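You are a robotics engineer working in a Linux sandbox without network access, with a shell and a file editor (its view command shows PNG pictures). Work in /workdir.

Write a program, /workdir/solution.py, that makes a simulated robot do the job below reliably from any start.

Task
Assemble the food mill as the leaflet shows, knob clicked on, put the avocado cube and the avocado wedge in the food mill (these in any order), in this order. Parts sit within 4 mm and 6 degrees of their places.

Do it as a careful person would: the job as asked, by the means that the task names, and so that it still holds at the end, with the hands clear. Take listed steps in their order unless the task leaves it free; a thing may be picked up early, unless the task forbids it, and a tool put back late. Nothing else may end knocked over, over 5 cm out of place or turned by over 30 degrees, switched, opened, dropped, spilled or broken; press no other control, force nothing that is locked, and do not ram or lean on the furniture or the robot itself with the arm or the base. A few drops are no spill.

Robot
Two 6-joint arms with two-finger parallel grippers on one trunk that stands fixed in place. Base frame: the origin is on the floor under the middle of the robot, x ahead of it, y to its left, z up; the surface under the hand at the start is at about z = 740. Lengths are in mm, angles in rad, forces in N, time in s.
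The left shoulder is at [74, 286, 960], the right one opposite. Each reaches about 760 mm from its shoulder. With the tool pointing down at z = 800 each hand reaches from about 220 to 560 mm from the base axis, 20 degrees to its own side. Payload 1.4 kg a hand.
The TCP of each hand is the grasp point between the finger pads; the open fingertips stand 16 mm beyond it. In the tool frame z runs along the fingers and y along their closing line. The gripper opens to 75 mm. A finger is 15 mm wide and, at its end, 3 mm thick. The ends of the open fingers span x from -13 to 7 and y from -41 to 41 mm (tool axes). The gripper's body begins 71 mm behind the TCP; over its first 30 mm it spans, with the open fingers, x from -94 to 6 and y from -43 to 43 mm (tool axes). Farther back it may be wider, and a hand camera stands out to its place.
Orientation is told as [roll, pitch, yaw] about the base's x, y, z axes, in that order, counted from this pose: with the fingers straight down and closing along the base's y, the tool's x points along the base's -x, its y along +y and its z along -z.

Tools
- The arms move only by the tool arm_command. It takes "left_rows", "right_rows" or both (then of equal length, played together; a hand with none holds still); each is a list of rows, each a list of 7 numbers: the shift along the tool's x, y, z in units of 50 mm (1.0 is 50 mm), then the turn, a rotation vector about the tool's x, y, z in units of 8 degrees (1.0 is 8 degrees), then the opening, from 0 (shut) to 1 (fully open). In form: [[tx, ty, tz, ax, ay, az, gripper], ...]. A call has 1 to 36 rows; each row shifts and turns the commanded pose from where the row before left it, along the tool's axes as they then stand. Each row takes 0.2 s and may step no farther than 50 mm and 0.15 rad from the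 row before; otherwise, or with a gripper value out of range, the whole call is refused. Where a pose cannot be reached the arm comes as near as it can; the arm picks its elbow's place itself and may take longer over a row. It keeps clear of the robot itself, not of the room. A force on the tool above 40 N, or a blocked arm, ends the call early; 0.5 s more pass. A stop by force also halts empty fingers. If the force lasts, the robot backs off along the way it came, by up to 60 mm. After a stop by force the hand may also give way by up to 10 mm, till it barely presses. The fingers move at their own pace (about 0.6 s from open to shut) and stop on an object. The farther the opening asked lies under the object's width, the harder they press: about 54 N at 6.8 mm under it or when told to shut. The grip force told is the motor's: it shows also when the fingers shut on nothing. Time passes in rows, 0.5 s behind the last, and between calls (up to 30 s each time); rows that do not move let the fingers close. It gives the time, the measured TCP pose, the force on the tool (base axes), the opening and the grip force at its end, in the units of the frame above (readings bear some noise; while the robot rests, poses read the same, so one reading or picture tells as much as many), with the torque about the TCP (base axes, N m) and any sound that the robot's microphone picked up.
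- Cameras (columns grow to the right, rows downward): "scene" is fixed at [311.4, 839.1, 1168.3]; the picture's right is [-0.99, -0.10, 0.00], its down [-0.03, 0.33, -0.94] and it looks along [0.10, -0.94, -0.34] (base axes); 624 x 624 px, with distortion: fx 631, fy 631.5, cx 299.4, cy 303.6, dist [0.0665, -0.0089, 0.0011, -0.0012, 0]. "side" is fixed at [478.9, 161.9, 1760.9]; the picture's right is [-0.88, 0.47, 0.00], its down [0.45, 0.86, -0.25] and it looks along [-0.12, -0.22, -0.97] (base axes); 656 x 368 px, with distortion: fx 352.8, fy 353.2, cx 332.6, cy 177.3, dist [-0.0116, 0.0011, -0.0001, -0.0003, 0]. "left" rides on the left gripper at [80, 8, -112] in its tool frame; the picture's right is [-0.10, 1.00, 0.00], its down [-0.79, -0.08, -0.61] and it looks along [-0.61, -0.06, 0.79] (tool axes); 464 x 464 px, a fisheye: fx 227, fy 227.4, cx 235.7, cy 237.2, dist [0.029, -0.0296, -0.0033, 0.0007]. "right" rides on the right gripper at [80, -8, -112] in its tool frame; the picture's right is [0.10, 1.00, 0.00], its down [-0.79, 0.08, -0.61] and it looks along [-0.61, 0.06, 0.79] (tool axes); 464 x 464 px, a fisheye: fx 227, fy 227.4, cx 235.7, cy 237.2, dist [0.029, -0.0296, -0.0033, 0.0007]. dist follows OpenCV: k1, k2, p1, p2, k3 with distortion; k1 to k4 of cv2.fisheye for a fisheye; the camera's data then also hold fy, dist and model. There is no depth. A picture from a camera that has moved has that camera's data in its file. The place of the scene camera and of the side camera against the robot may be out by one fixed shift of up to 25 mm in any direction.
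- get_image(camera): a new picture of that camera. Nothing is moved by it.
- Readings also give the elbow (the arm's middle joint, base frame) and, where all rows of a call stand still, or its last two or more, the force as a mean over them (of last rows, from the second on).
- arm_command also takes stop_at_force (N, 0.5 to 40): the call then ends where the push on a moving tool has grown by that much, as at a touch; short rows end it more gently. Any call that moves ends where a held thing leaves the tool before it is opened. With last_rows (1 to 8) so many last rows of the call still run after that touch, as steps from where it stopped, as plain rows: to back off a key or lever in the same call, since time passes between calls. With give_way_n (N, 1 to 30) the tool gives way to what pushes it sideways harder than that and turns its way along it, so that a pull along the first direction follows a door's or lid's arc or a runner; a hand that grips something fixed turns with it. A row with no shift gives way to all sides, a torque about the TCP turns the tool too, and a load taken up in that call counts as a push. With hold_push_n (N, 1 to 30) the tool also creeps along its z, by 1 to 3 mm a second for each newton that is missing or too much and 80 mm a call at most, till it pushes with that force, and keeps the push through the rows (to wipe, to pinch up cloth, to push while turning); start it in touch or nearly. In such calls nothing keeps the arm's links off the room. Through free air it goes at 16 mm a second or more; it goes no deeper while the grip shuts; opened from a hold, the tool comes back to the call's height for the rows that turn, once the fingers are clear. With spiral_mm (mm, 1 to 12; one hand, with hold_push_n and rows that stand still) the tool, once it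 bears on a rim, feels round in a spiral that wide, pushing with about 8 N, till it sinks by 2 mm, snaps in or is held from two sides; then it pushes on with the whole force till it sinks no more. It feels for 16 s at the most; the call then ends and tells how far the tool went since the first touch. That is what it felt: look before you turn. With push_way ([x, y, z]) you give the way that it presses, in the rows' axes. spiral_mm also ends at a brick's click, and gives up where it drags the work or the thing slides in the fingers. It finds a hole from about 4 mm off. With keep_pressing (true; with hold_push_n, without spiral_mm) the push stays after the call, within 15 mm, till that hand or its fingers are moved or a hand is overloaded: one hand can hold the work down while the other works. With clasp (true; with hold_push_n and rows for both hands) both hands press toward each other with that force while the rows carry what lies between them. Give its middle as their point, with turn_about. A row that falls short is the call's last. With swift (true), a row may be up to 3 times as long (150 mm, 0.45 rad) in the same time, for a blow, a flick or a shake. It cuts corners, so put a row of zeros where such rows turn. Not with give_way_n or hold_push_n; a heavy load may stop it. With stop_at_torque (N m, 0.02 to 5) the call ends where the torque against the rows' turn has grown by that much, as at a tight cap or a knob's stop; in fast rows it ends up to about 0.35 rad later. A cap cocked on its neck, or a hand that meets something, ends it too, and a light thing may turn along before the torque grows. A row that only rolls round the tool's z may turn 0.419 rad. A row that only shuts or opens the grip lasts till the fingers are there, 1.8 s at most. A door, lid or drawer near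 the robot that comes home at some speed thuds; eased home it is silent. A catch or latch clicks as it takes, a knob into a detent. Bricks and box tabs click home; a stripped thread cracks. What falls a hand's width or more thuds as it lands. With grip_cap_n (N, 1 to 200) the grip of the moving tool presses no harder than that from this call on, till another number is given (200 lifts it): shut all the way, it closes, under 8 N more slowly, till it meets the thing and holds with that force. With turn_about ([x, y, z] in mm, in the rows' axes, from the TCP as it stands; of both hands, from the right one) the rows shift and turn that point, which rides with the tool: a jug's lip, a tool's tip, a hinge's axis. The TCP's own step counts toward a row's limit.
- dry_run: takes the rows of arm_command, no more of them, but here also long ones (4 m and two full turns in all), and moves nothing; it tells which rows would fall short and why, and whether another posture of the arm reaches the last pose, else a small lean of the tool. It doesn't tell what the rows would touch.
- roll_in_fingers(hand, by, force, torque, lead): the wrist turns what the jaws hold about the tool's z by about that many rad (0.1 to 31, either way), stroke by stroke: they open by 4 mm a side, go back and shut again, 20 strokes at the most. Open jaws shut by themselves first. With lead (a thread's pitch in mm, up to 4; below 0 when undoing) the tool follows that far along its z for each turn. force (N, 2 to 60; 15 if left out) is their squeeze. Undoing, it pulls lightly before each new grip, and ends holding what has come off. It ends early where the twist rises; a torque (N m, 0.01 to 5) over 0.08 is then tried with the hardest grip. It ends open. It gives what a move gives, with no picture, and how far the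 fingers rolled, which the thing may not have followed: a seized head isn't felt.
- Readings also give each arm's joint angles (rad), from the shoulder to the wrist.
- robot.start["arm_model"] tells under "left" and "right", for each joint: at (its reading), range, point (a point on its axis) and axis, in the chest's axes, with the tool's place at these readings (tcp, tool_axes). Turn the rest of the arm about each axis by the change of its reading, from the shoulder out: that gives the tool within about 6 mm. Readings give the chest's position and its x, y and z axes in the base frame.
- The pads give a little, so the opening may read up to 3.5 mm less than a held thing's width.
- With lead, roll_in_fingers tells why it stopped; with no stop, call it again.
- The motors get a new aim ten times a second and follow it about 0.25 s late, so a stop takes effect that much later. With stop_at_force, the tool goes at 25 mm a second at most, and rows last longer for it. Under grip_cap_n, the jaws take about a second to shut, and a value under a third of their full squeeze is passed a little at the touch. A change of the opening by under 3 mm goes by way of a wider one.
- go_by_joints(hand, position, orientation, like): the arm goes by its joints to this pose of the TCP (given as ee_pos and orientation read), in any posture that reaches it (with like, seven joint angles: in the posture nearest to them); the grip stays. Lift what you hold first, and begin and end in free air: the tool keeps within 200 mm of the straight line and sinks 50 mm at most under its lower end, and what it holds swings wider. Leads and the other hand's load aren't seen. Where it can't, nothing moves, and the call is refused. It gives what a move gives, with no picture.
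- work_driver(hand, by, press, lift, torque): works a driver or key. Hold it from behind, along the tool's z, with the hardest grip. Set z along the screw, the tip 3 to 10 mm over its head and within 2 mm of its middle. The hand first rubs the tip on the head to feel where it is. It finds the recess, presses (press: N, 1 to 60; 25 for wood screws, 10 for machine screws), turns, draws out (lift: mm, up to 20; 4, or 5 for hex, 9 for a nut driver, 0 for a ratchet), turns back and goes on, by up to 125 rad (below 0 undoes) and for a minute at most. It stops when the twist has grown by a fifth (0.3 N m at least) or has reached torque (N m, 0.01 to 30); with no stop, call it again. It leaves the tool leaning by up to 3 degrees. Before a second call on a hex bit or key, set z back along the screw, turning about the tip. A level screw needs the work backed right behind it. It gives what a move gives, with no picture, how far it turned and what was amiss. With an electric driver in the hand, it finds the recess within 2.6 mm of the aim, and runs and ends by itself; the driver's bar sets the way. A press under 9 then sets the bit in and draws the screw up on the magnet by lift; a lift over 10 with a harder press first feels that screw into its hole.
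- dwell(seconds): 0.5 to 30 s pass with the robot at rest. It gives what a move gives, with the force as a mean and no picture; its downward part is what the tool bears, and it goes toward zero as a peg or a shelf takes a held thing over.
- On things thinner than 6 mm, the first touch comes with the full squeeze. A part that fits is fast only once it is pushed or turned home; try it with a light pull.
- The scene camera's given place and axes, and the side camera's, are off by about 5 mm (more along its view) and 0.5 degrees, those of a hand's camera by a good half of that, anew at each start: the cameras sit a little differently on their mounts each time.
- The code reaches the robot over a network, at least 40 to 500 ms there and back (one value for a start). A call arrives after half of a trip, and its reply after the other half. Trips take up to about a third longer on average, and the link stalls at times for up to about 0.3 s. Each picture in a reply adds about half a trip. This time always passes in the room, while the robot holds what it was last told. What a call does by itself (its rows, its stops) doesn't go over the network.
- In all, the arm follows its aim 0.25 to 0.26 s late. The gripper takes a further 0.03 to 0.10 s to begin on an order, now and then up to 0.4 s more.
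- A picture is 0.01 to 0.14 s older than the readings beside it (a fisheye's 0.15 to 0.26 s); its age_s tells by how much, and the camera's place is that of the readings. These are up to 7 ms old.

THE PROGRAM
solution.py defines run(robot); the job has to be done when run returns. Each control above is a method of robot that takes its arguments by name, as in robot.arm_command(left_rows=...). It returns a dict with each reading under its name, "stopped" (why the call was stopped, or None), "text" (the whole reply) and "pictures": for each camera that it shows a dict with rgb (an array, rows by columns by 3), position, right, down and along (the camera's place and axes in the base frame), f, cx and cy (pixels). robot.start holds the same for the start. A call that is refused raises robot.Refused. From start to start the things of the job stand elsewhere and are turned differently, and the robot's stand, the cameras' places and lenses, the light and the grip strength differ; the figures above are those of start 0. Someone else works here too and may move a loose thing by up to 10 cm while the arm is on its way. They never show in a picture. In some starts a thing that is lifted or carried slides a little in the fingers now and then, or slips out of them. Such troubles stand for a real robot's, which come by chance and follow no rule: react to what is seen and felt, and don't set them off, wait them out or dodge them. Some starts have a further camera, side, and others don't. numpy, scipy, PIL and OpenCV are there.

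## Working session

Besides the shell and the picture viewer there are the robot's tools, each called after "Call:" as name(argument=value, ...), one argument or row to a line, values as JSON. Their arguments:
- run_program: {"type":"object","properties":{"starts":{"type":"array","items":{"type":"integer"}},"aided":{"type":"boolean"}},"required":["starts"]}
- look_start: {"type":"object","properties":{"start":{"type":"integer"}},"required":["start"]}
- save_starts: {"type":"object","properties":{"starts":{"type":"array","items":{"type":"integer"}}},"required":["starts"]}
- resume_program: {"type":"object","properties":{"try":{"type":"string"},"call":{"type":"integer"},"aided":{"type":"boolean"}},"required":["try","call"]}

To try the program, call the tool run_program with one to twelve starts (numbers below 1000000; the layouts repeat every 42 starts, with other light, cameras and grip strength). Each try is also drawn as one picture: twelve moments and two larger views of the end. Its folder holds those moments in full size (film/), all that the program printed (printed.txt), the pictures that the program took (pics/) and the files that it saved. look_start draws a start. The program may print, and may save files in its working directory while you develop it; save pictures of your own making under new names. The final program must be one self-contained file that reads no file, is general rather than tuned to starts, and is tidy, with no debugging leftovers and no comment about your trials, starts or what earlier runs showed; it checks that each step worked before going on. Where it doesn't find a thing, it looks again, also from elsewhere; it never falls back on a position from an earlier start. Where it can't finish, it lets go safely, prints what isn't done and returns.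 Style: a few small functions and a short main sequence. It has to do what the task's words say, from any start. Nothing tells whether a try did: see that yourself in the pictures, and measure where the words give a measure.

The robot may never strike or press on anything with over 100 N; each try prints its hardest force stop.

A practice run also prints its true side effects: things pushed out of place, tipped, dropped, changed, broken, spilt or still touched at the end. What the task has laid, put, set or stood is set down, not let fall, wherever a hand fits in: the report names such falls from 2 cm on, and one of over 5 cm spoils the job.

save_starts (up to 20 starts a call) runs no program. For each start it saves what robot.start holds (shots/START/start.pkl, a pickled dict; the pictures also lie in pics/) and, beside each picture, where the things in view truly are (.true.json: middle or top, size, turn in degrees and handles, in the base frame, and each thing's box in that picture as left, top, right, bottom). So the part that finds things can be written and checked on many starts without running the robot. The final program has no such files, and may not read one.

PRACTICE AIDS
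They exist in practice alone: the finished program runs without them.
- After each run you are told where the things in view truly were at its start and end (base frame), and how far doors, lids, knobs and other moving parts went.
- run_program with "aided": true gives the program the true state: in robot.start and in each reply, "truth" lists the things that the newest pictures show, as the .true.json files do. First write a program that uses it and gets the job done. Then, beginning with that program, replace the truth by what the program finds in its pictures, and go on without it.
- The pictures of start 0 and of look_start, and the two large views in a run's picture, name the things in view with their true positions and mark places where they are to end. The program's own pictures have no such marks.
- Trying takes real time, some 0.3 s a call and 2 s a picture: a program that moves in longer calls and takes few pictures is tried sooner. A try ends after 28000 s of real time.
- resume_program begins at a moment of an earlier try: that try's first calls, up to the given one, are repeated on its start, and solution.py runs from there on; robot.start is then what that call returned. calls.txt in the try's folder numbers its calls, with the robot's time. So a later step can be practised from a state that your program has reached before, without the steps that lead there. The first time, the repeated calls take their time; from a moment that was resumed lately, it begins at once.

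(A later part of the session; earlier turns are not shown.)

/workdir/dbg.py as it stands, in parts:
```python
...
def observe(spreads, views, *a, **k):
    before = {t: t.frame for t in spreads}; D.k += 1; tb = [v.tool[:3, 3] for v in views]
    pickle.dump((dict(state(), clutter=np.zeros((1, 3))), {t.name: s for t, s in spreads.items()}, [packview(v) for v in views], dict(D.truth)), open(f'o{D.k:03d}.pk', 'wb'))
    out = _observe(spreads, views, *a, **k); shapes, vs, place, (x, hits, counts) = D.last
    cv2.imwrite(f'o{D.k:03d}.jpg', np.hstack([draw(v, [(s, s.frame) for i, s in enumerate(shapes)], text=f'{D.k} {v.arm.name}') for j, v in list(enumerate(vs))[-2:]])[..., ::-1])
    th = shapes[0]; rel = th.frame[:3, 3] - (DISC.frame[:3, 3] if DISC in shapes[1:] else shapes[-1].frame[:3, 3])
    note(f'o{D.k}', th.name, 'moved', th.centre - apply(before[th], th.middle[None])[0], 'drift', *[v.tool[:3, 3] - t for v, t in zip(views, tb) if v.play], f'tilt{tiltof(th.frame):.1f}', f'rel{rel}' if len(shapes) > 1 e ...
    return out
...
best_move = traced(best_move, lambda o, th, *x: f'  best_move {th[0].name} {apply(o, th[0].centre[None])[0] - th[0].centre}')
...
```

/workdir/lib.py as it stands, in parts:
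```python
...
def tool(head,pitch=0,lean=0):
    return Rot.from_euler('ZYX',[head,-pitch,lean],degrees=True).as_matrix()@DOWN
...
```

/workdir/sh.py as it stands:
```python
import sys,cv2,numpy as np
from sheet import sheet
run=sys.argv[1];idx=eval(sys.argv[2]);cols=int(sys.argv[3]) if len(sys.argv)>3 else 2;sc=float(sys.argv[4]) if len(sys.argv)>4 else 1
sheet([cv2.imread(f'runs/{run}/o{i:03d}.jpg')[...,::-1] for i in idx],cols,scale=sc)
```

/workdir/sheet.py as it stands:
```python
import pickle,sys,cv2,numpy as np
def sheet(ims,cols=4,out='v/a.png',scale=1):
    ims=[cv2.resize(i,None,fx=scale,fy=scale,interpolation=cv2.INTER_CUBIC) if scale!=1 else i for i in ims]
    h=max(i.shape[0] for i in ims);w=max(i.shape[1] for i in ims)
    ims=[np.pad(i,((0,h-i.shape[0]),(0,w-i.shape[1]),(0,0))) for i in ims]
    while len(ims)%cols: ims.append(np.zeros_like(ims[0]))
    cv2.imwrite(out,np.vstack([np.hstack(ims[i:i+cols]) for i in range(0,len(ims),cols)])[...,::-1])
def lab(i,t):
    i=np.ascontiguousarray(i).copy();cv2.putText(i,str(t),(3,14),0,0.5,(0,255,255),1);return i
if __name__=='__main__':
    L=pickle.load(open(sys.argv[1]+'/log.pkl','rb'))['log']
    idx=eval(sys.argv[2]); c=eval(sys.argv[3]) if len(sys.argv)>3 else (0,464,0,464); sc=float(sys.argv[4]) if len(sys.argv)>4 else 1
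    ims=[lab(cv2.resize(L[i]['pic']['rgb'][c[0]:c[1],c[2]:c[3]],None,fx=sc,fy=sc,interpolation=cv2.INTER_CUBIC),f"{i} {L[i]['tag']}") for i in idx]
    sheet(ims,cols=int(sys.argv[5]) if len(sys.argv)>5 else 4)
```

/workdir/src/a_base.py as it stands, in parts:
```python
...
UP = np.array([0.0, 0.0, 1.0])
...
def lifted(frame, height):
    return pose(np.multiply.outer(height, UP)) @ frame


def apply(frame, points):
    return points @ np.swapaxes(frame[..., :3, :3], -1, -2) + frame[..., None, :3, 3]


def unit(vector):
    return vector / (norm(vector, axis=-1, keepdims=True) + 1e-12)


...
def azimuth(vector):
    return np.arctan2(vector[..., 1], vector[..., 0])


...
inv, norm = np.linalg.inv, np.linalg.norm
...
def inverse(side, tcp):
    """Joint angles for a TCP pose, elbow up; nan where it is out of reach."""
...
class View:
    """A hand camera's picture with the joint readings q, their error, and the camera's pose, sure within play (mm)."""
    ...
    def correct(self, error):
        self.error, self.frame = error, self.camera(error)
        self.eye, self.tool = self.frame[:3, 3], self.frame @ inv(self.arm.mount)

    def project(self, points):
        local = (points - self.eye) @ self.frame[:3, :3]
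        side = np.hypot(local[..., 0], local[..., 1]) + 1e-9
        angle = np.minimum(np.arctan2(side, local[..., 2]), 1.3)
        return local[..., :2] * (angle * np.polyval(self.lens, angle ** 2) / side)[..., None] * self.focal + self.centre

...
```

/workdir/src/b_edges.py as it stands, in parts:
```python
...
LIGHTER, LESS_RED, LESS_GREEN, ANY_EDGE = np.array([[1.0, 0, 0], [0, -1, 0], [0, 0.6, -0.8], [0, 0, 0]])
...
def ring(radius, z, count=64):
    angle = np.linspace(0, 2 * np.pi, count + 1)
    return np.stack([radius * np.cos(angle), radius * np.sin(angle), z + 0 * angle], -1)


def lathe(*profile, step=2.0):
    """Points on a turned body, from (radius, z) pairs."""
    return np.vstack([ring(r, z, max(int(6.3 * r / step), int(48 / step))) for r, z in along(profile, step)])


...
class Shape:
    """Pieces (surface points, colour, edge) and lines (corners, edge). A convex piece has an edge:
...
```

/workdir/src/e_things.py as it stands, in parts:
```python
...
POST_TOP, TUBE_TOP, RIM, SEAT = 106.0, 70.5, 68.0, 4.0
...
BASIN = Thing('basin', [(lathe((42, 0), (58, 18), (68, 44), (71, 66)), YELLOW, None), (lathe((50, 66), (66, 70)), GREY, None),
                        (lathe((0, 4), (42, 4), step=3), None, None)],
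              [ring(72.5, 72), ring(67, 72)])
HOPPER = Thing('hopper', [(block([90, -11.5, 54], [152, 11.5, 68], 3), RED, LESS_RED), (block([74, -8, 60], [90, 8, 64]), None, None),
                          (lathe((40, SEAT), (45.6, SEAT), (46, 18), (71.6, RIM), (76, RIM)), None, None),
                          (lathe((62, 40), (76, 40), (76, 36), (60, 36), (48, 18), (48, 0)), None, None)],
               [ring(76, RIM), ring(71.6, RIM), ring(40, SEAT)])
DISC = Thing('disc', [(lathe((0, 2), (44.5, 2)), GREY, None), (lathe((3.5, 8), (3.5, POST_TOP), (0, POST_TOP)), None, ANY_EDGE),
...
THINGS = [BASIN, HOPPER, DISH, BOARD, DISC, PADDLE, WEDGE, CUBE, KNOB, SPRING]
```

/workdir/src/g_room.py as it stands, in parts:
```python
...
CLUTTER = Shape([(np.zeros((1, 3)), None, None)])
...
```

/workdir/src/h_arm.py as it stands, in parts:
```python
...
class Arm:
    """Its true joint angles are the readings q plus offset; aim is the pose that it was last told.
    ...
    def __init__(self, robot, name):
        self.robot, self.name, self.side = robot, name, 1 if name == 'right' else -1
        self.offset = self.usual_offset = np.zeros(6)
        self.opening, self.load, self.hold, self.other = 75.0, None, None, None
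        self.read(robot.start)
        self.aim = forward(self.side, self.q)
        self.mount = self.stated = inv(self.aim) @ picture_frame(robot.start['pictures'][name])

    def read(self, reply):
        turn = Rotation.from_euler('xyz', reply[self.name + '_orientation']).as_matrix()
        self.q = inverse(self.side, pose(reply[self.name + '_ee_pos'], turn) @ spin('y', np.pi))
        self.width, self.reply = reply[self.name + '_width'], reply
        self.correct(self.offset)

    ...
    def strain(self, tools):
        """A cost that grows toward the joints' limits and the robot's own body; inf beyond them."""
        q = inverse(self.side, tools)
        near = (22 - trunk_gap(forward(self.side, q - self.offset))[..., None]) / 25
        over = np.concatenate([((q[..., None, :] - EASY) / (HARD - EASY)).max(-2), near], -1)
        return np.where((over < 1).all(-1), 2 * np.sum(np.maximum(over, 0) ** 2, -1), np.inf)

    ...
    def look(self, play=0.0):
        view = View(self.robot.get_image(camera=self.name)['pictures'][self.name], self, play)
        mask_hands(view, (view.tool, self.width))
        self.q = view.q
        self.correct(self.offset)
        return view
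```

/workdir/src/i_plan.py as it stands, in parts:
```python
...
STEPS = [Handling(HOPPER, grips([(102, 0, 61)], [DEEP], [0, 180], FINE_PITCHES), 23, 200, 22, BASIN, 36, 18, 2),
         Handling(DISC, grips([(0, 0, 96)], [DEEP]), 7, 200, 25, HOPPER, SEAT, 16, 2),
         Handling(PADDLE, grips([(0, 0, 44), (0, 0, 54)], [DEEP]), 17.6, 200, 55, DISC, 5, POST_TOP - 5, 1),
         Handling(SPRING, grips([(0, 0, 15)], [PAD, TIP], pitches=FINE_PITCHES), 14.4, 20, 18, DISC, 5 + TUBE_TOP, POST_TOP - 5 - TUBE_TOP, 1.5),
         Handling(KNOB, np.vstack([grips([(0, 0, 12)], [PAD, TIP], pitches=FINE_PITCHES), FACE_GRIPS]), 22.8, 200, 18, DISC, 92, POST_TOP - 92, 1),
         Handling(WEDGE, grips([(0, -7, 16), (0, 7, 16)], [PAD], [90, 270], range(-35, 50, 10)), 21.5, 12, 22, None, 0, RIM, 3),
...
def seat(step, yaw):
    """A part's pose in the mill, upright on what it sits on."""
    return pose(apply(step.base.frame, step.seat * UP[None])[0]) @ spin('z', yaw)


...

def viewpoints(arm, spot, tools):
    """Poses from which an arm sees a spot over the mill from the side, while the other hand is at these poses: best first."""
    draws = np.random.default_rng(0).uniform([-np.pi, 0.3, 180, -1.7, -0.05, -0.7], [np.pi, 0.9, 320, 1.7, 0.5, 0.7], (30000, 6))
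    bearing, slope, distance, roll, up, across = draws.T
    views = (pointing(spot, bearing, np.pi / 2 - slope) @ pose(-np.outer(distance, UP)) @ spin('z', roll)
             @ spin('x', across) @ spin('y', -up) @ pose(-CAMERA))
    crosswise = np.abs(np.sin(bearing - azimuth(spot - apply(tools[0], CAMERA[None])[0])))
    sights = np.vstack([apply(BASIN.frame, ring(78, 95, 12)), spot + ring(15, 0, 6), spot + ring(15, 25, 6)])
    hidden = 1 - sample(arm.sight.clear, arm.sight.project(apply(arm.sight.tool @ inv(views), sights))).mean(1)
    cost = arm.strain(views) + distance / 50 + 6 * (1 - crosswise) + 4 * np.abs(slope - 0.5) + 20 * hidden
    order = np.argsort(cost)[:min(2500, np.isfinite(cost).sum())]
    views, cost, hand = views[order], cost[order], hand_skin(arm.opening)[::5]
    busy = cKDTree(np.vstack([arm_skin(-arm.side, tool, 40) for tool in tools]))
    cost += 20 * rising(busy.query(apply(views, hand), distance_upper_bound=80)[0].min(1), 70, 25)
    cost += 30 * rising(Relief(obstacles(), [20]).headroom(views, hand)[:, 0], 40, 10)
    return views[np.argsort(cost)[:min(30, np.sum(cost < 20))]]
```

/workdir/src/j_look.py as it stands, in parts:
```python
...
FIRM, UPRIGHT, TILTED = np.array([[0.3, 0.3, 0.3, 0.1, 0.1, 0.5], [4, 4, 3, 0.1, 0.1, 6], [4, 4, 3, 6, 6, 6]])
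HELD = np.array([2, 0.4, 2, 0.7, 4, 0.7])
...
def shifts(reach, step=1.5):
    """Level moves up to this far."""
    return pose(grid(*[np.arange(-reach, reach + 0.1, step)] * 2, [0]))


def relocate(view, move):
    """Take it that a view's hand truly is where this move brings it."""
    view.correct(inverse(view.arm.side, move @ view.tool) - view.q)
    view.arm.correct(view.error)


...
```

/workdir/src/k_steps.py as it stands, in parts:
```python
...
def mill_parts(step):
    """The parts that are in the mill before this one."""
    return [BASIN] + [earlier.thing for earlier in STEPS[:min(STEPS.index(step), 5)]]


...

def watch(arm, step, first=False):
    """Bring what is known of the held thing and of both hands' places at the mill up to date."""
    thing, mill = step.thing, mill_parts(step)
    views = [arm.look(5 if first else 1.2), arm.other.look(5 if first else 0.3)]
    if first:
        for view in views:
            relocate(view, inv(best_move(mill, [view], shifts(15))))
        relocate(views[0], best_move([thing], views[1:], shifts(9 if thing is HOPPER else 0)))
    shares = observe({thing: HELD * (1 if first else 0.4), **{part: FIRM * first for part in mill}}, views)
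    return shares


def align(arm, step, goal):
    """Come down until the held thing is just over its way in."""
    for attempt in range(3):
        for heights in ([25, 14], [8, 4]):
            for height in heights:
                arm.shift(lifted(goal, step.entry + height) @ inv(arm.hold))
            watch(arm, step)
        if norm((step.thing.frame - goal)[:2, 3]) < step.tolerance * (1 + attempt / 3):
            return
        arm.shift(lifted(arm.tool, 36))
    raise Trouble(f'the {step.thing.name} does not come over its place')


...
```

```bash
cd /workdir; grep -v found runs/014_start3/log.txt | cut -c1-230 | sed -n 1,62p;  grep -v found runs/014_start18/log.txt | cut -c1-230 | sed -n 14,32p; python3 sh.py 014_start3 "[3,4,5,6,7,8]" 2 0.8
```

```text
[35 79s] ==== BRING hopper
[35 79s] PLAN hopper L h76 p15 q[-0.2  0.7  1.5  0.8  1.8  1.1] -> h20 p15 q[0.5 0.8 1.3 0.9 1.8 0.8] (True, np.float64(0.09246904246637133))
[37 112s]   best_move hopper [0. 0. 0.]
[37 112s] o1 hopper moved [ 0.   0.7 -0.6] drift tilt0.1 z740.7 hop0.85(777) T[471. 313. 774.] y74 t0
[38 115s]     shift [ 2.4 -0.8  0.9] z847.5 lag[ 0.3 -0.3  2.6] F[0.8 0.4 1.4] w36.9
[39 116s]     shift [0.6 0.1 0.6] z827.2 lag[ 0.9 -0.1  3.3] F[0.5 0.  0.8] w36.9
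[40 116s]   best_move hopper [0. 0. 0.]
[40 116s] o2 hopper moved [-0.1  0.6 -0.2] drift [-0.1  0.6 -0.2] tilt0.1 z740.5 hop0.85(778)/0.81(866) T[471. 313. 774.] y74 t0
[41 118s]     shift [-0.8 -0.4 -2.1] z810.3 lag[0.1 0.7 1.6] F[-0.6 -0.3  0.9] w36.9
[42 119s]     shift [-0.3 -0.  -1.8] z802.6 lag[-0.2  0.7 -0.2] F[3.2 0.4 0.3] w36.9
[43 121s]   fingers 21.8 53.8N
[44 122s]     shift [-2.5  0.2 -8.8] z803.6 lag[-2.4  1.1 -9.2] F[ 1.1 -0.1 -3.3] w21.8
[45 124s]     shift [-2.4 -0.3 -1.3] z812.3 lag[ -4.8   0.8 -10.6] F[-0.3  0.2 -3.5] w21.8
[46 125s]     shift [0.6 0.3 0.8] z823.1 lag[-4.2  1.1 -9.9] F[-3.3 -0.4 -3.1] w21.8
[47 130s]   travel left [460.1  79.  896.3] off [ 1.6  1.8 -4. ] 0.8deg
[51 135s]   best_move basin [0. 0. 0.]
[51 135s]   best_move basin [0. 0. 0.]
[51 135s]   best_move hopper [-7.5 -9.   0. ]
[51 135s] o3 hopper moved [-2.7 -3.4 -2. ] drift [-2.1 -3.5 -0.6] [ 0.6 -0.2 -0.3] tilt1.3 rel[-7.8 -9.6 87.5] hop0.70(846)/0.58(414) bas0.00(0)/0.73(254) T[406.  57. 861.] y20 t2
[52 138s]     shift [-1.5 -1.5 -0.5] z882.2 lag[ 0.5  1.1 -3.9] F[ 1.4 -1.1 -1.3] w21.8
[53 139s]     shift [-0.8 -0.4 -1.7] z870.0 lag[-0.2  0.7 -5.6] F[ 2.9 -2.3 -1.7] w21.8
[55 139s] o4 hopper moved [ 2.3 -0.1  0.7] drift [ 2.2 -0.2  0.8] [-0.   0.  -0.1] tilt0.3 rel[ 1.5 -0.4 67.6] hop0.70(846)/0.48(419) bas0.00(0)/0.83(232) T[413.  66. 840.] y19 t0
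[56 141s]     shift [-0.8  0.2 -1.3] z864.4 lag[-1.   1.4 -6.8] F[ 3.7 -1.6 -1.8] w21.8
[57 142s]     shift [-0.3  0.8 -1.4] z860.4 lag[-1.2  2.1 -8.2] F[ 2.4 -1.7 -1.8] w21.8
[59 142s] o5 hopper moved [2.2 0.4 0.4] drift [2.1 0.3 0.5] [ 0.  0. -0.] tilt0.5 rel[ 2.4  1.3 57.3] hop0.66(844)/0.52(411) bas0.00(0)/0.79(210) T[411.  68. 829.] y19 t0
[60 144s]     shift [ 0.4 -0.  -2.8] z894.3 lag[ -0.1   2.5 -10.9] F[-1.1  0.3 -3.8] w21.8
[61 146s]     shift [1.3 1.3 4.3] z887.1 lag[ 1.1  3.9 -6.6] F[ 3.9 -1.9 -1.2] w21.8
[62 147s]     shift [-0.  -0.8  4.7] z876.5 lag[ 0.9  3.1 -1.9] F[-0.7  0.7 -1.1] w21.8
[64 147s] o6 hopper moved [ 1.  -0.3  0.1] drift [ 1.1 -0.3  0.1] [ 0. -0.  0.] tilt0.7 rel[ 1.6 -0.8 72. ] hop0.72(841)/0.48(416) bas0.00(0)/0.88(246) T[410.  67. 845.] y19 t1
[65 149s]     shift [ 0.4 -1.  -0.2] z865.4 lag[ 1.2  2.6 -2. ] F[-2.6  1.6 -1.5] w21.8
[66 150s]     shift [ 0.3 -0.9  0.4] z862.0 lag[ 1.5  1.7 -1.7] F[-0.  -0.4 -0.4] w21.8
[68 150s] o7 hopper moved [1.  0.5 0.2] drift [0.9 0.4 0.3] [-0. -0. -0.] tilt0.6 rel[ 1.8 -0.5 58.7] hop0.64(844)/0.49(411) bas0.00(0)/0.75(212) T[409.  67. 831.] y20 t0
[69 152s]     shift [-0.5 -0.5  0.3] z854.0 lag[ 1.3  1.5 -1.1] F[ 1.1 -0.7 -0.5] w21.8
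[70 154s]     shift [-0.9 -1.3  3.1] z848.8 lag[0.3 0.1 2. ] F[ 1.2 -0.8  2. ] w21.8
[71 155s]     shift [-0.8 -1.2 10.6] z848.3 lag[-0.5 -1.  12.5] F[ 4.1 -2.4  6.9] w21.8
[73 155s] o8 hopper moved [0.7 0.9 1.3] drift [0.7 0.9 1.3] [-0.1 -0.1 -0.2] tilt0.7 rel[ 0.2 -0.9 46.3] hop0.64(843)/0.56(412) bas0.00(0)/0.88(183) T[406.  65. 818.] y20 t0
[74 158s]   fingers 36.8 0.1N
[75 160s]     shift [  1.    1.2 -12.4] z849.7 lag[ 0.3 -0.4  0.6] F[-1.8  0.6 -0.6] w36.8
[76 162s]     shift [-1.8  2.3 -4.2] z882.9 lag[-1.1  1.6 -3.8] F[ 0.   0.5 -1.5] w36.8
[78 162s] o9 hopper moved [ 2.1  0.8 -0.4] drift [ 3.2  2.2 -1. ] [-0.1 -0.1 -0.1] tilt3.3 rel[ 2.6  2.4 44.8] hop0.77(847)/0.48(448) bas0.00(0)/0.87(153) T[405.  64. 818.] y19 t5
[80 171s] ==== BRING disc
[80 171s] PLAN disc R h-12 p40 q[0.4 0.8 1.4 0.4 2.  0.5] -> h40 p40 q[0.9 0.4 1.9 0.2 1.7 0.1] (True, np.float64(0.0))
[82 176s]   best_move disc [-1.5  1.5  0. ]
[82 176s] o10 disc moved [0.9 0.8 0.8] drift tilt0.1 z741.8 dis0.73(279) T[ 581. -123.  793.] y-90 t0
[83 178s]     shift [ 3.2 -0.7  2.1] z885.4 lag[0.4 1.2 4.1] F[-3.1 -1.6  0.6] w21.2
[84 180s]     shift [ 1.1 -1.3 -0.8] z862.5 lag[ 1.4 -0.1  3.3] F[0.4 0.2 1. ] w21.2
[85 180s]   best_move disc [0. 0. 0.]
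[85 180s] o11 disc moved [ 0.1 -0.  -0.2] drift [ 0.1  0.  -0.1] tilt0.2 z741.7 dis0.74(279)/0.71(341) T[ 581. -123.  793.] y-90 t0
[86 182s]     shift [ 0.6  0.3 -0. ] z846.1 lag[1.3 0.3 3. ] F[-0.9 -0.8  1.4] w21.2
[87 183s]     shift [-0.6 -0.4  0.3] z838.5 lag[ 0.7 -0.1  3.4] F[0.3 0.1 1.1] w21.2
[88 185s]   fingers 7.1 54.2N
[89 186s]     shift [-2.8 -0.5 -8.7] z839.1 lag[-2.  -1.  -5.9] F[ 0.9 -0.  -1.9] w7.1
[90 188s]     shift [-3.1 -1.4 -6. ] z843.1 lag[ -5.1  -2.4 -11.9] F[ 1.7  0.8 -2. ] w7.1
[91 189s]     shift [-0.3  0.7  0.2] z853.4 lag[ -5.4  -1.7 -11.7] F[-0.1 -0.2 -2.4] w7.1
[92 195s]   travel right [366.7  44.  941.4] off [-1.3 -2.5 -1.8] 0.9deg
[96 200s]   best_move basin [-3. 12.  0.]
[96 200s]   best_move basin [0. 3. 0.]
[96 200s]   best_move disc [0. 0. 0.]
[96 200s] o12 disc moved [ 0.   2.5 -1.6] drift [-0.5  4.  -1.7] [ 2.9  1.  -1.1] tilt3.0 rel[  0.5 -16.6  56.7] dis0.81(317)/0.50(227) hop0.87(768)/0.67(492) T[370.  37. 891.] y-37 t2
[97 202s]     shift [ 1.9  1.5 -0.9] z925.3 lag[-0.7 -2.  -3.1] F[ 0.1 -0.4  0.6] w7.1
[98 204s]     shift [-0.9 -0.6 -0.8] z914.3 lag[-1.7 -2.7 -3.9] F[1.4 1.3 0.3] w7.1
[100 204s] o13 disc moved [-0.2 -0.8  0. ] drift [-0.4 -0.8  0.2] [-0.2 -0.  -0. ] tilt0.2 rel[-1.6 -3.2 33.4] dis0.79(313)/0.50(123) hop0.87(781)/0.71(490) T[368.  48. 868.] y-38 t1
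[46 130s]     shift [ 0.3 -0.   0. ] z822.7 lag[-5.2 -1.3 -6.3] F[ 0.3 -0.2 -4.4] w21.4
[47 135s]   travel left [554.6  91.8 895.6] off [-3.5  1.  -6.2] 1.0deg
[51 142s]   best_move basin [0. 0. 0.]
[51 142s]   best_move basin [-4.5  3.   0. ]
[51 142s]   best_move hopper [-6. -9.  0.]
[51 142s] o3 hopper moved [ 5.   4.6 -2. ] drift [ 3.9  3.4 -1.1] [0.9 2.2 3.4] tilt1.3 rel[-5.5 -2.3 88.3] hop0.56(785)/0.63(435) bas0.00(0)/0.54(266) T[473. 108. 860.] y2 t1
[52 145s]     shift [-0.6 -1.6  0.9] z882.6 lag[-3.8  0.1 -4.3] F[-1.4  0.6 -1.2] w21.4
[53 146s]     shift [-0.2 -0.5 -0.1] z870.6 lag[-4.2 -0.2 -4.3] F[ 1.5 -0.9 -1.1] w21.4
[55 146s] o4 hopper moved [-1.1  0.   0.2] drift [-1.2  0.   0.3] [0.1 0.1 0. ] tilt0.3 rel[-1.1  0.2 68.6] hop0.55(784)/0.63(444) bas0.04(4)/0.44(225) T[477. 110. 841.] y3 t1
[56 148s]     shift [-0.1 -0.1  0.2] z865.1 lag[-4.3  0.2 -3.5] F[-0.3 -0.2 -0.9] w21.4
[57 150s]     shift [1.1 0.  1.4] z862.2 lag[-3.2  0.2 -2.3] F[ 0.8 -0.7 -0.3] w21.4
[59 150s] o5 hopper moved [-0.3  0.4  0.3] drift [-0.4  0.4  0.4] [0.  0.1 0.1] tilt0.5 rel[ 1.6  0.2 59.4] hop0.56(785)/0.61(444) bas0.00(0)/0.48(208) T[479. 111. 832.] y3 t1
[60 152s]     shift [-0.7  0.2 -1. ] z851.8 lag[-3.8  0.8 -2.7] F[-1.1  0.5 -0.7] w21.4
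[61 153s]     shift [ 0. -0.  3.] z847.9 lag[-3.9  0.8  0.4] F[ 0.8 -0.5  1.4] w21.4
[62 155s]     shift [0.8 0.1 9.9] z846.7 lag[-3.1  0.9 10.3] F[ 0.1 -1.4  5.7] w21.4
[64 155s] o6 hopper moved [-0.9  1.   1.2] drift [ 1.   1.2 -0.1] [-0.2 -0.2 -0.1] tilt1.1 rel[-0.4  1.5 45.9] hop0.47(781)/0.59(445) bas0.00(0)/0.50(181) T[478. 111. 818.] y3 t1
[65 158s]   fingers 36.6 0.1N
[66 160s]     shift [-1.2  0.5 -9.8] z847.2 lag[-0.7 -0.2 -1.5] F[-1.6  0.2 -1.1] w36.6
[67 162s]     shift [-0.7  0.  -3.7] z878.3 lag[-1.  -0.3 -5.2] F[-1.2  0.1 -1.4] w36.6
```

View /workdir/v/a.png

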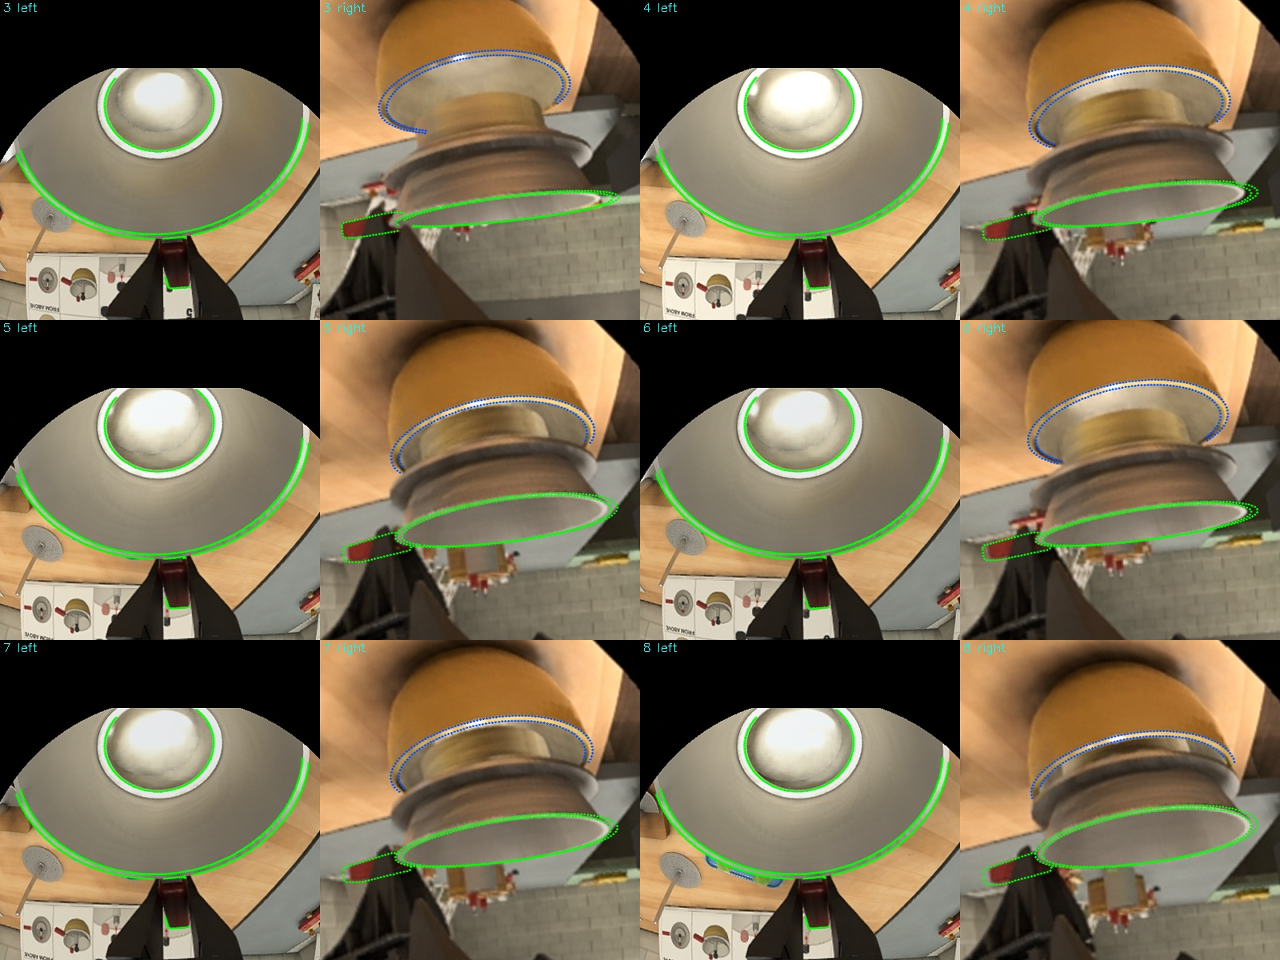

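```bash
cd /workdir; cat > ob.py <<'EOF'
from dev import *
NAMES=dict(zip([t.name for t in THINGS],['yellow pudding basin','mill hopper','blue tasting dish','oak peg board','sieve disc','crank paddle','avocado wedge','avocado cube','lock knob','coil spring']))
BY={t.name:t for t in THINGS}
def unpack(d,arms):
    v=View.__new__(View);v.__dict__.update(d);v.arm=arms[d['arm']=='right'];v.rgb=cv2.imdecode(d['rgb'],-1);v.clear=cv2.imdecode(d['clear'],-1);return v
def restore(S):
    arms=[Arm.__new__(Arm),Arm.__new__(Arm)]
    for t,f in zip(THINGS,S['frames']): t.frame=f
    CLUTTER.skin=S['clutter']
    for a,d,o in zip(arms,S['arms'],arms[::-1]):
        a.__dict__.update(d);a.other=o;a.load=BY.get(d['load']);a.sight=d.get('sight') and unpack(d['sight'],arms)
        if 'tool' not in d: a.correct(a.offset)
    return arms
def obs(run,k):
    S,sp,V,T=pickle.load(open(f'runs/{run}/o{k:03d}.pk','rb'));arms=restore(S)
    return arms,{BY[n]:s for n,s in sp.items()},[unpack(v,arms) for v in V],{t:T.get(NAMES[t.name]) for t in THINGS}
def state(run,n=None):
    if n is None: n=max(int(f.split('state')[1][:-3]) for f in glob.glob(f'runs/{run}/state*.pk'))
    return restore(pickle.load(open(f'runs/{run}/state{n}.pk','rb')))
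def rectified(view,centre,half=100,size=800):
    """upright pinhole picture towards centre"""
    z=unit(centre-view.eye);x=unit(np.cross(z,UP));y=np.cross(z,x);u=np.linspace(-half,half,size)
    P=centre+u[None,:,None]*x+u[:,None,None]*y
    im=cv2.remap(view.rgb,view.project(P).astype(np.float32),None,cv2.INTER_CUBIC);d=norm(centre-view.eye)
    def proj(p): q=p-view.eye;return (np.stack([q@x,q@y],-1)/(q@z)[...,None]*d+half)*(size-1)/2/half
    return im,proj
def dots(im,p,col=(0,255,0),r=3):
    for u in p: cv2.circle(im,(int(u[0]*4),int(u[1]*4)),r,col,-1,cv2.LINE_AA,2)
EOF
cat > q1.py <<'EOF'
from ob import *
ims=[]
for run,k in (('014_start3',3),('014_start18',3),('011_start3',3),('014_start3',20)):
    arms,sp,V,T=obs(run,k);im,pr=rectified(V[1],BASIN.frame[:3,3]+[0,0,90],105,700);ims.append(im)
sheet(ims,2)
EOF
python3 q1.py
```

```text
(no output)
```

View /workdir/v/a.png

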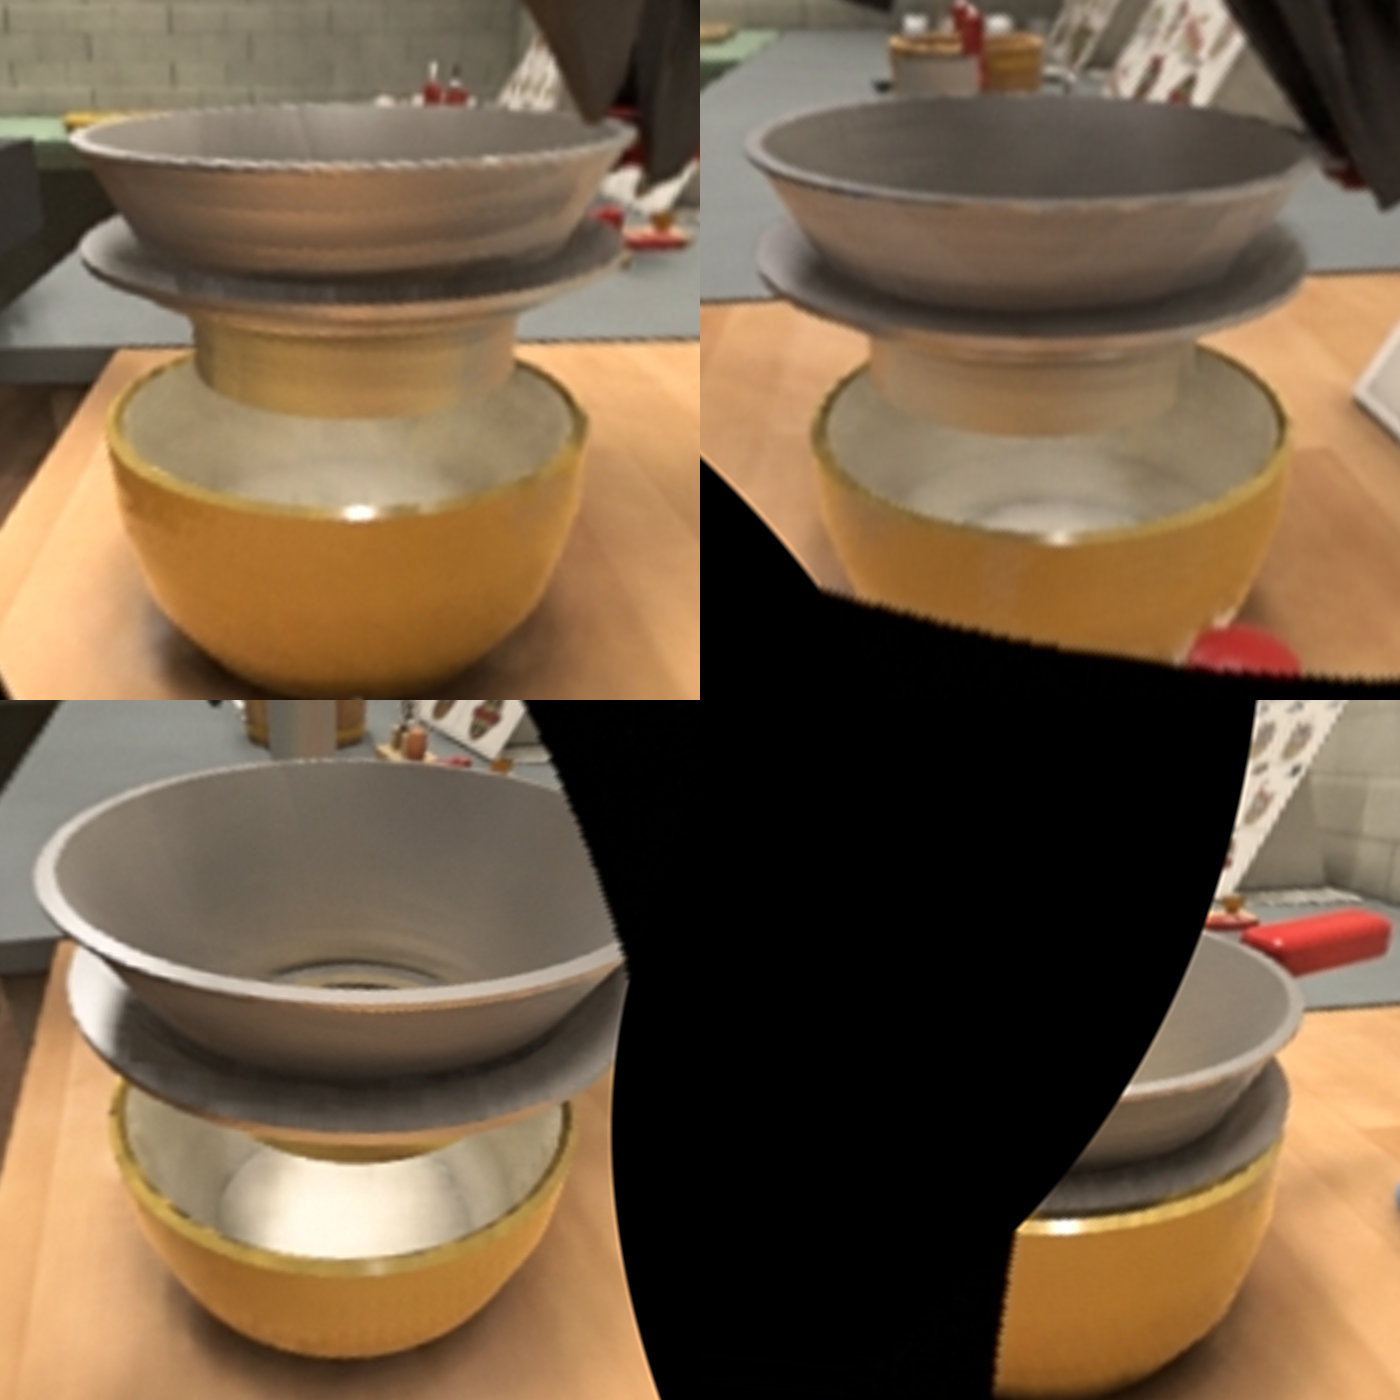

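```bash
cd /workdir; cat > q2.py <<'EOF'
from ob import *
def truthrel(T):
    h,b=T[HOPPER],T[BASIN];yaw=np.radians(h['yaw']);return np.array(h['centre'])-38*np.array([np.cos(yaw),np.sin(yaw),0])-[0,0,34]-np.array(b['centre'])+[0,0,36]
R=[(76,68),(71.6,68),(75,65.5),(74,38.5),(74,36),(48,0),(64,28)]
ims=[]
for run,k in (('014_start3',3),('014_start18',3),('011_start3',3),('014_start3',6)):
    arms,sp,V,T=obs(run,k);v=V[1];rel=truthrel(T);print(rel,T[HOPPER]['tilt'])
    for it in range(2):
        v.play=5;relocate(v,inv(best_move([BASIN],[v],shifts(9))));observe({BASIN:0*FIRM},[v])
    F=HOPPER.frame.copy();F[:3,3]=BASIN.frame[:3,3]+rel
    im,pr=rectified(v,BASIN.frame[:3,3]+[0,0,100],95,760)
    for r,z in R: dots(im,pr(apply(F,ring(r,z,90))))
    for r,z in ((72.5,72),(67,72)): dots(im,pr(apply(BASIN.frame,ring(r,z,90))),(0,0,255))
    ims.append(im)
sheet(ims,2)
EOF
python3 q2.py
```

```text
[ 2.29  2.   87.  ] 2
[-4.98  2.67 86.  ] 1
[ 3.58  1.4  81.  ] 1
[ 6.07 12.63 71.  ] 1
```

View /workdir/v/a.png

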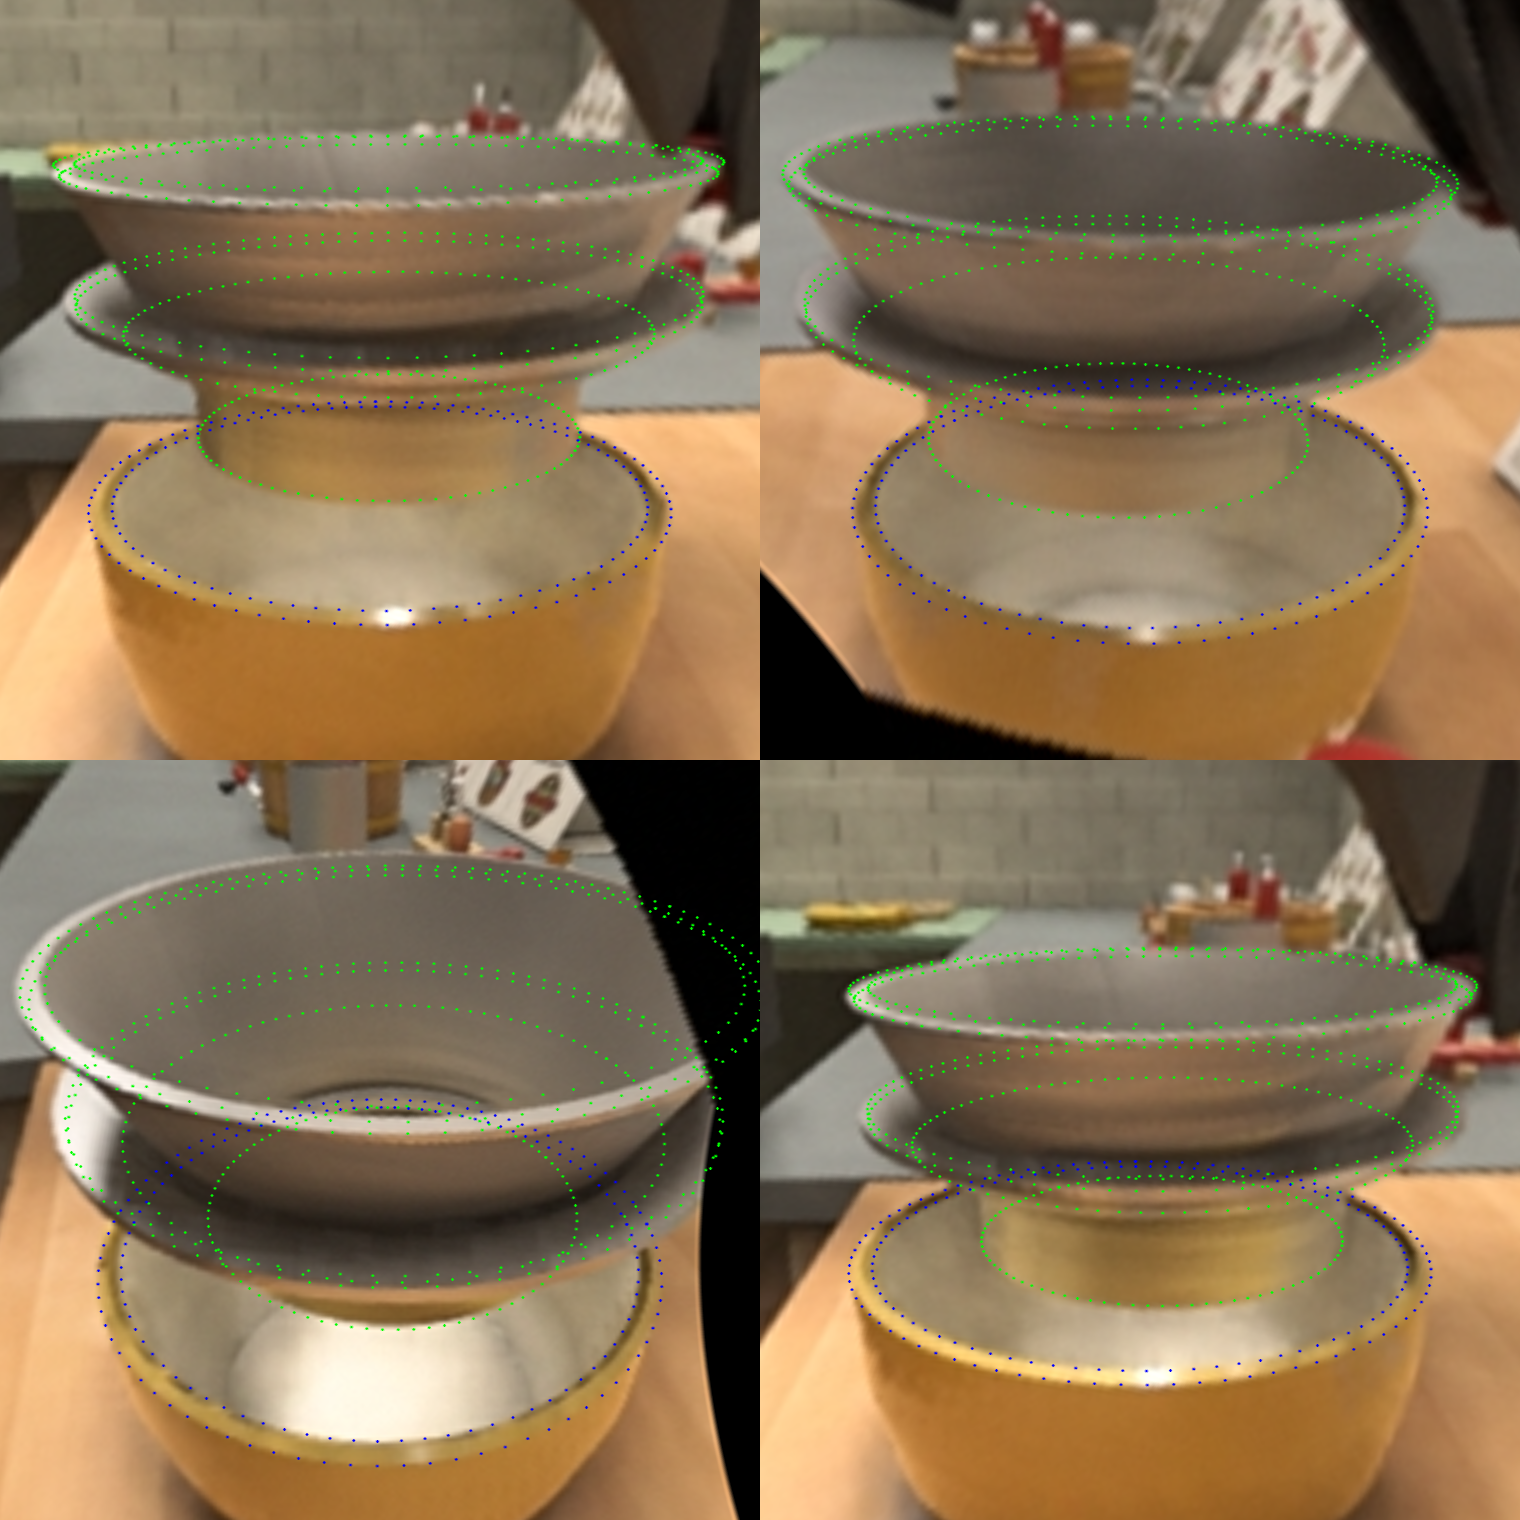

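```bash
cd /workdir; python3 - <<'EOF'
s=open('src/e_things.py').read()
s=s.replace("[ring(76, RIM), ring(71.6, RIM), ring(40, SEAT)])","[ring(76, RIM), ring(71.6, RIM), ring(40, SEAT), ring(76, 36.5), ring(48, 0)])")
s=s.replace("(lathe((62, 40), (76, 40), (76, 36), (60, 36), (48, 18), (48, 0)), None, None)]","(lathe((60, 40), (76, 36.5), (64, 36), (64, 27), (53, 27), (48, 18), (48, 0)), None, None)]")
s=s.replace("(lathe((40, SEAT), (45.6, SEAT), (46, 18), (71.6, RIM), (76, RIM)), None, None),","(lathe((40, SEAT), (45.6, SEAT), (46, 18), (71.6, RIM), (76, RIM), (60, 40)), None, None),")
open('src/e_things.py','w').write(s)
s=open('src/k_steps.py').read()
a=s.index('def watch');b=s.index('def align')
s=s[:a]+'''def register(arm, step, views, first):
    thing, mill = step.thing, mill_parts(step)
    if first:
        for view in views:
            relocate(view, inv(best_move(mill, [view], shifts(12))))
    return observe({thing: HELD * (1 if first else 0.4), **{part: FIRM * first for part in mill}}, views)


def watch(arm, step, first=False):
    """Bring what is known of the held thing and of both hands' places at the mill up to date."""
    return register(arm, step, [arm.look(3 if first else 1), arm.other.look(3 if first else 0.3)], first)


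'''+s[b:]
open('src/k_steps.py','w').write(s)
EOF
cat > q3.py <<'EOF'
from ob import *
exec(open('q2.py').read().split('R=[')[0].split('\n',1)[1])
def replay(run,ks,step,show=True):
    out=[]
    for n,k in enumerate(ks):
        A,sp,V,T=obs(run,k)
        if n==0:
            arms=A;arm=V[0].arm;F={t:t.frame for t in THINGS}
            for a in arms: a.offset=getattr(a,'usual_offset',a.offset)
        for t in THINGS: t.frame=F[t]
        for v,p in zip(V,(3,3) if n==0 else (1,.3)):
            v.arm=arms[v.arm.side>0];v.arm.q=v.q;v.correct(v.arm.offset);v.arm.correct(v.arm.offset);v.play=p;v.arm.width=v.width
        if n==0: print('prior',(HOPPER.frame[:3,3]-BASIN.frame[:3,3]-truthrel(T)).round(1),end=' ')
        sh=register(arm,step,V,n==0);F={t:t.frame for t in THINGS}
        print((HOPPER.frame[:3,3]-BASIN.frame[:3,3]-truthrel(T)).round(1),f'{sh[HOPPER]:.2f} {sh[BASIN]:.2f}',end=' | ')
    print()
def allruns():
    for run,ks in (('014_start3',range(3,9)),('014_start18',range(3,7)),('011_start3',range(3,8))): replay(run,ks,STEPS[0])
allruns()
_o=Shape.outline
def outline(self,view,frame,spacing=1.5):
    if self is BASIN:
        eye=apply(inv(frame),view.eye[None])[0];line=ring(69.6,69.4);ac=2.6*unit(np.cross(np.gradient(line,axis=0),line-eye));self.lines=[(line+ac,ANY_EDGE),(line-ac,ANY_EDGE)]
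    return _o(self,view,frame,spacing)
Shape.outline=outline
allruns()
EOF
python3 q3.py
```

```text
prior [0.2 0.5 2.5] [-2.6 -0.2 -0. ] 0.63 0.75 | [-1.8  0.3 -0.2] 0.65 0.83 | [-0.8 -0.1 -0.5] 0.66 0.77 | [-0.6  0.3 -0.9] 0.63 0.86 | [-0.4  0.7 -1. ] 0.62 0.73 | [-0.3  0.5 -0.5] 0.63 0.70 | 
prior [ 0.6 -1.1  4.1] [-0.3 -1.7  1.1] 0.57 0.56 | [ 0.  -0.6  0.2] 0.58 0.43 | [ 0.8 -2.3  0. ] 0.57 0.42 | [-0.1 -1.3  0.5] 0.57 0.38 | 
prior [ 0.5 -0.2  3.5] [-0.1  0.   1.9] 0.66 0.74 | [ 0.4 -1.5  1. ] 0.66 0.77 | [-0.4 -1.2  1.8] 0.63 0.81 | [-0.3 -0.7  2.1] 0.62 0.84 | [-1.2  0.1  1. ] 0.71 0.75 | 
prior [0.2 0.5 2.5] [-4.2  1.9  0.3] 0.61 0.44 | [-2.8  0.  -1.1] 0.61 0.48 | [-2.  -1.4 -0.9] 0.62 0.42 | [-1.6 -1.7 -1. ] 0.62 0.46 | [-1.6 -1.5 -1. ] 0.58 0.36 | [-1.1 -1.8 -0.5] 0.63 0.47 | 
prior [ 0.6 -1.1  4.1] [-0.5 -2.6  0.6] 0.57 0.46 | [-0.2 -1.6 -0.4] 0.58 0.40 | [ 0.6 -3.3 -0.5] 0.57 0.39 | [-0.4 -2.4  0.1] 0.57 0.36 | 
prior [ 0.5 -0.2  3.5] [0.1 0.3 0.1] 0.66 0.50 | [ 0.5 -1.2 -0.9] 0.66 0.56 | [-0.3 -1.  -0.1] 0.63 0.56 | [-0.  -0.4  0.2] 0.62 0.48 | [-1.  -0.1 -1.2] 0.71 0.61 | 
```

```bash
cd /workdir; cat > q4.py <<'EOF'
from ob import *
import inspect
src=open('src/i_plan.py').read();src=src[src.index('def viewpoints'):].replace("    return views[np.argsort","    for i in np.argsort(cost)[:4]: print(draws[order[i]].round(2),'cross',crosswise[order[i]].round(2),'hid',hidden[order[i]].round(2),'strain',arm.strain(views[i]).round(1),'cost',cost[i].round(1),inverse(arm.side,views[i]))\n    print(np.isfinite(arm.strain(views)).sum())\n    return views[np.argsort")
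exec(src)
for run,k,st in (('014_start3',3,0),('014_start3',12,1),('014_start3',20,2),('014_start18',3,0),('014_start18',9,1),('014_start18',16,2)):
    arms,sp,V,T=obs(run,k);a=V[0].arm;step=STEPS[st];goal=seat(step,0);print(run,k,a.name,a.load.name,np.degrees(azimuth(-a.tool[:3,0])).round())
    viewpoints(a.other,goal[:3,3]+step.entry*UP,lifted(a.tool,np.array([-60,-30,0.])))
EOF
python3 q4.py
```

```text
014_start3 3 left hopper 20.0
[  1.75   0.52 292.07   0.83   0.1    0.34] cross 0.89 hid 0.0 strain 0.3 cost 6.9 [ 0.24  0.55  1.51  0.57  0.78 -0.32]
[  1.52   0.45 272.63   0.45  -0.05   0.4 ] cross 0.76 hid 0.0 strain 0.1 cost 7.2 [ 0.32  0.23  2.08  0.06  0.97 -0.29]
[  1.87   0.42 290.1    0.24   0.     0.38] cross 0.93 hid 0.0 strain 0.8 cost 7.4 [ 0.24  0.43  1.75  0.35  0.58 -0.82]
[  1.63   0.52 308.66  -0.06   0.08   0.57] cross 0.82 hid 0.0 strain 0.1 cost 7.5 [ 0.3  -0.06  2.34 -0.29  0.89 -0.62]
2500
014_start3 12 right disc 40.0
[ -1.01   0.49 225.8   -0.97   0.07  -0.05] cross 0.98 hid 0.0 strain 0.2 cost 4.9 [ 0.05  0.06  2.51 -0.3   0.84  0.42]
[ -0.87   0.44 246.31  -0.9   -0.01  -0.42] cross 1.0 hid 0.0 strain 0.2 cost 5.4 [ 0.11 -0.17  2.62 -0.08  1.28  0.42]
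[ -1.17   0.46 238.08  -0.81  -0.02  -0.37] cross 0.93 hid 0.0 strain 0.0 cost 5.4 [0.09 0.11 2.31 0.05 1.02 0.06]
[ -0.88   0.36 226.53  -1.18  -0.05  -0.3 ] cross 1.0 hid 0.0 strain 0.3 cost 5.4 [ 0.01  0.13  2.64 -0.37  0.98  0.6 ]
2500Traceback (most recent call last):
  File "/workdir/q4.py", line 6, in <module>
    arms,sp,V,T=obs(run,k);a=V[0].arm;step=STEPS[st];goal=seat(step,0);print(run,k,a.name,a.load.name,np.degrees(azimuth(-a.tool[:3,0])).round())
                                                                                          ^^^^^^^^^^^
AttributeError: 'NoneType' object has no attribute 'name'
```

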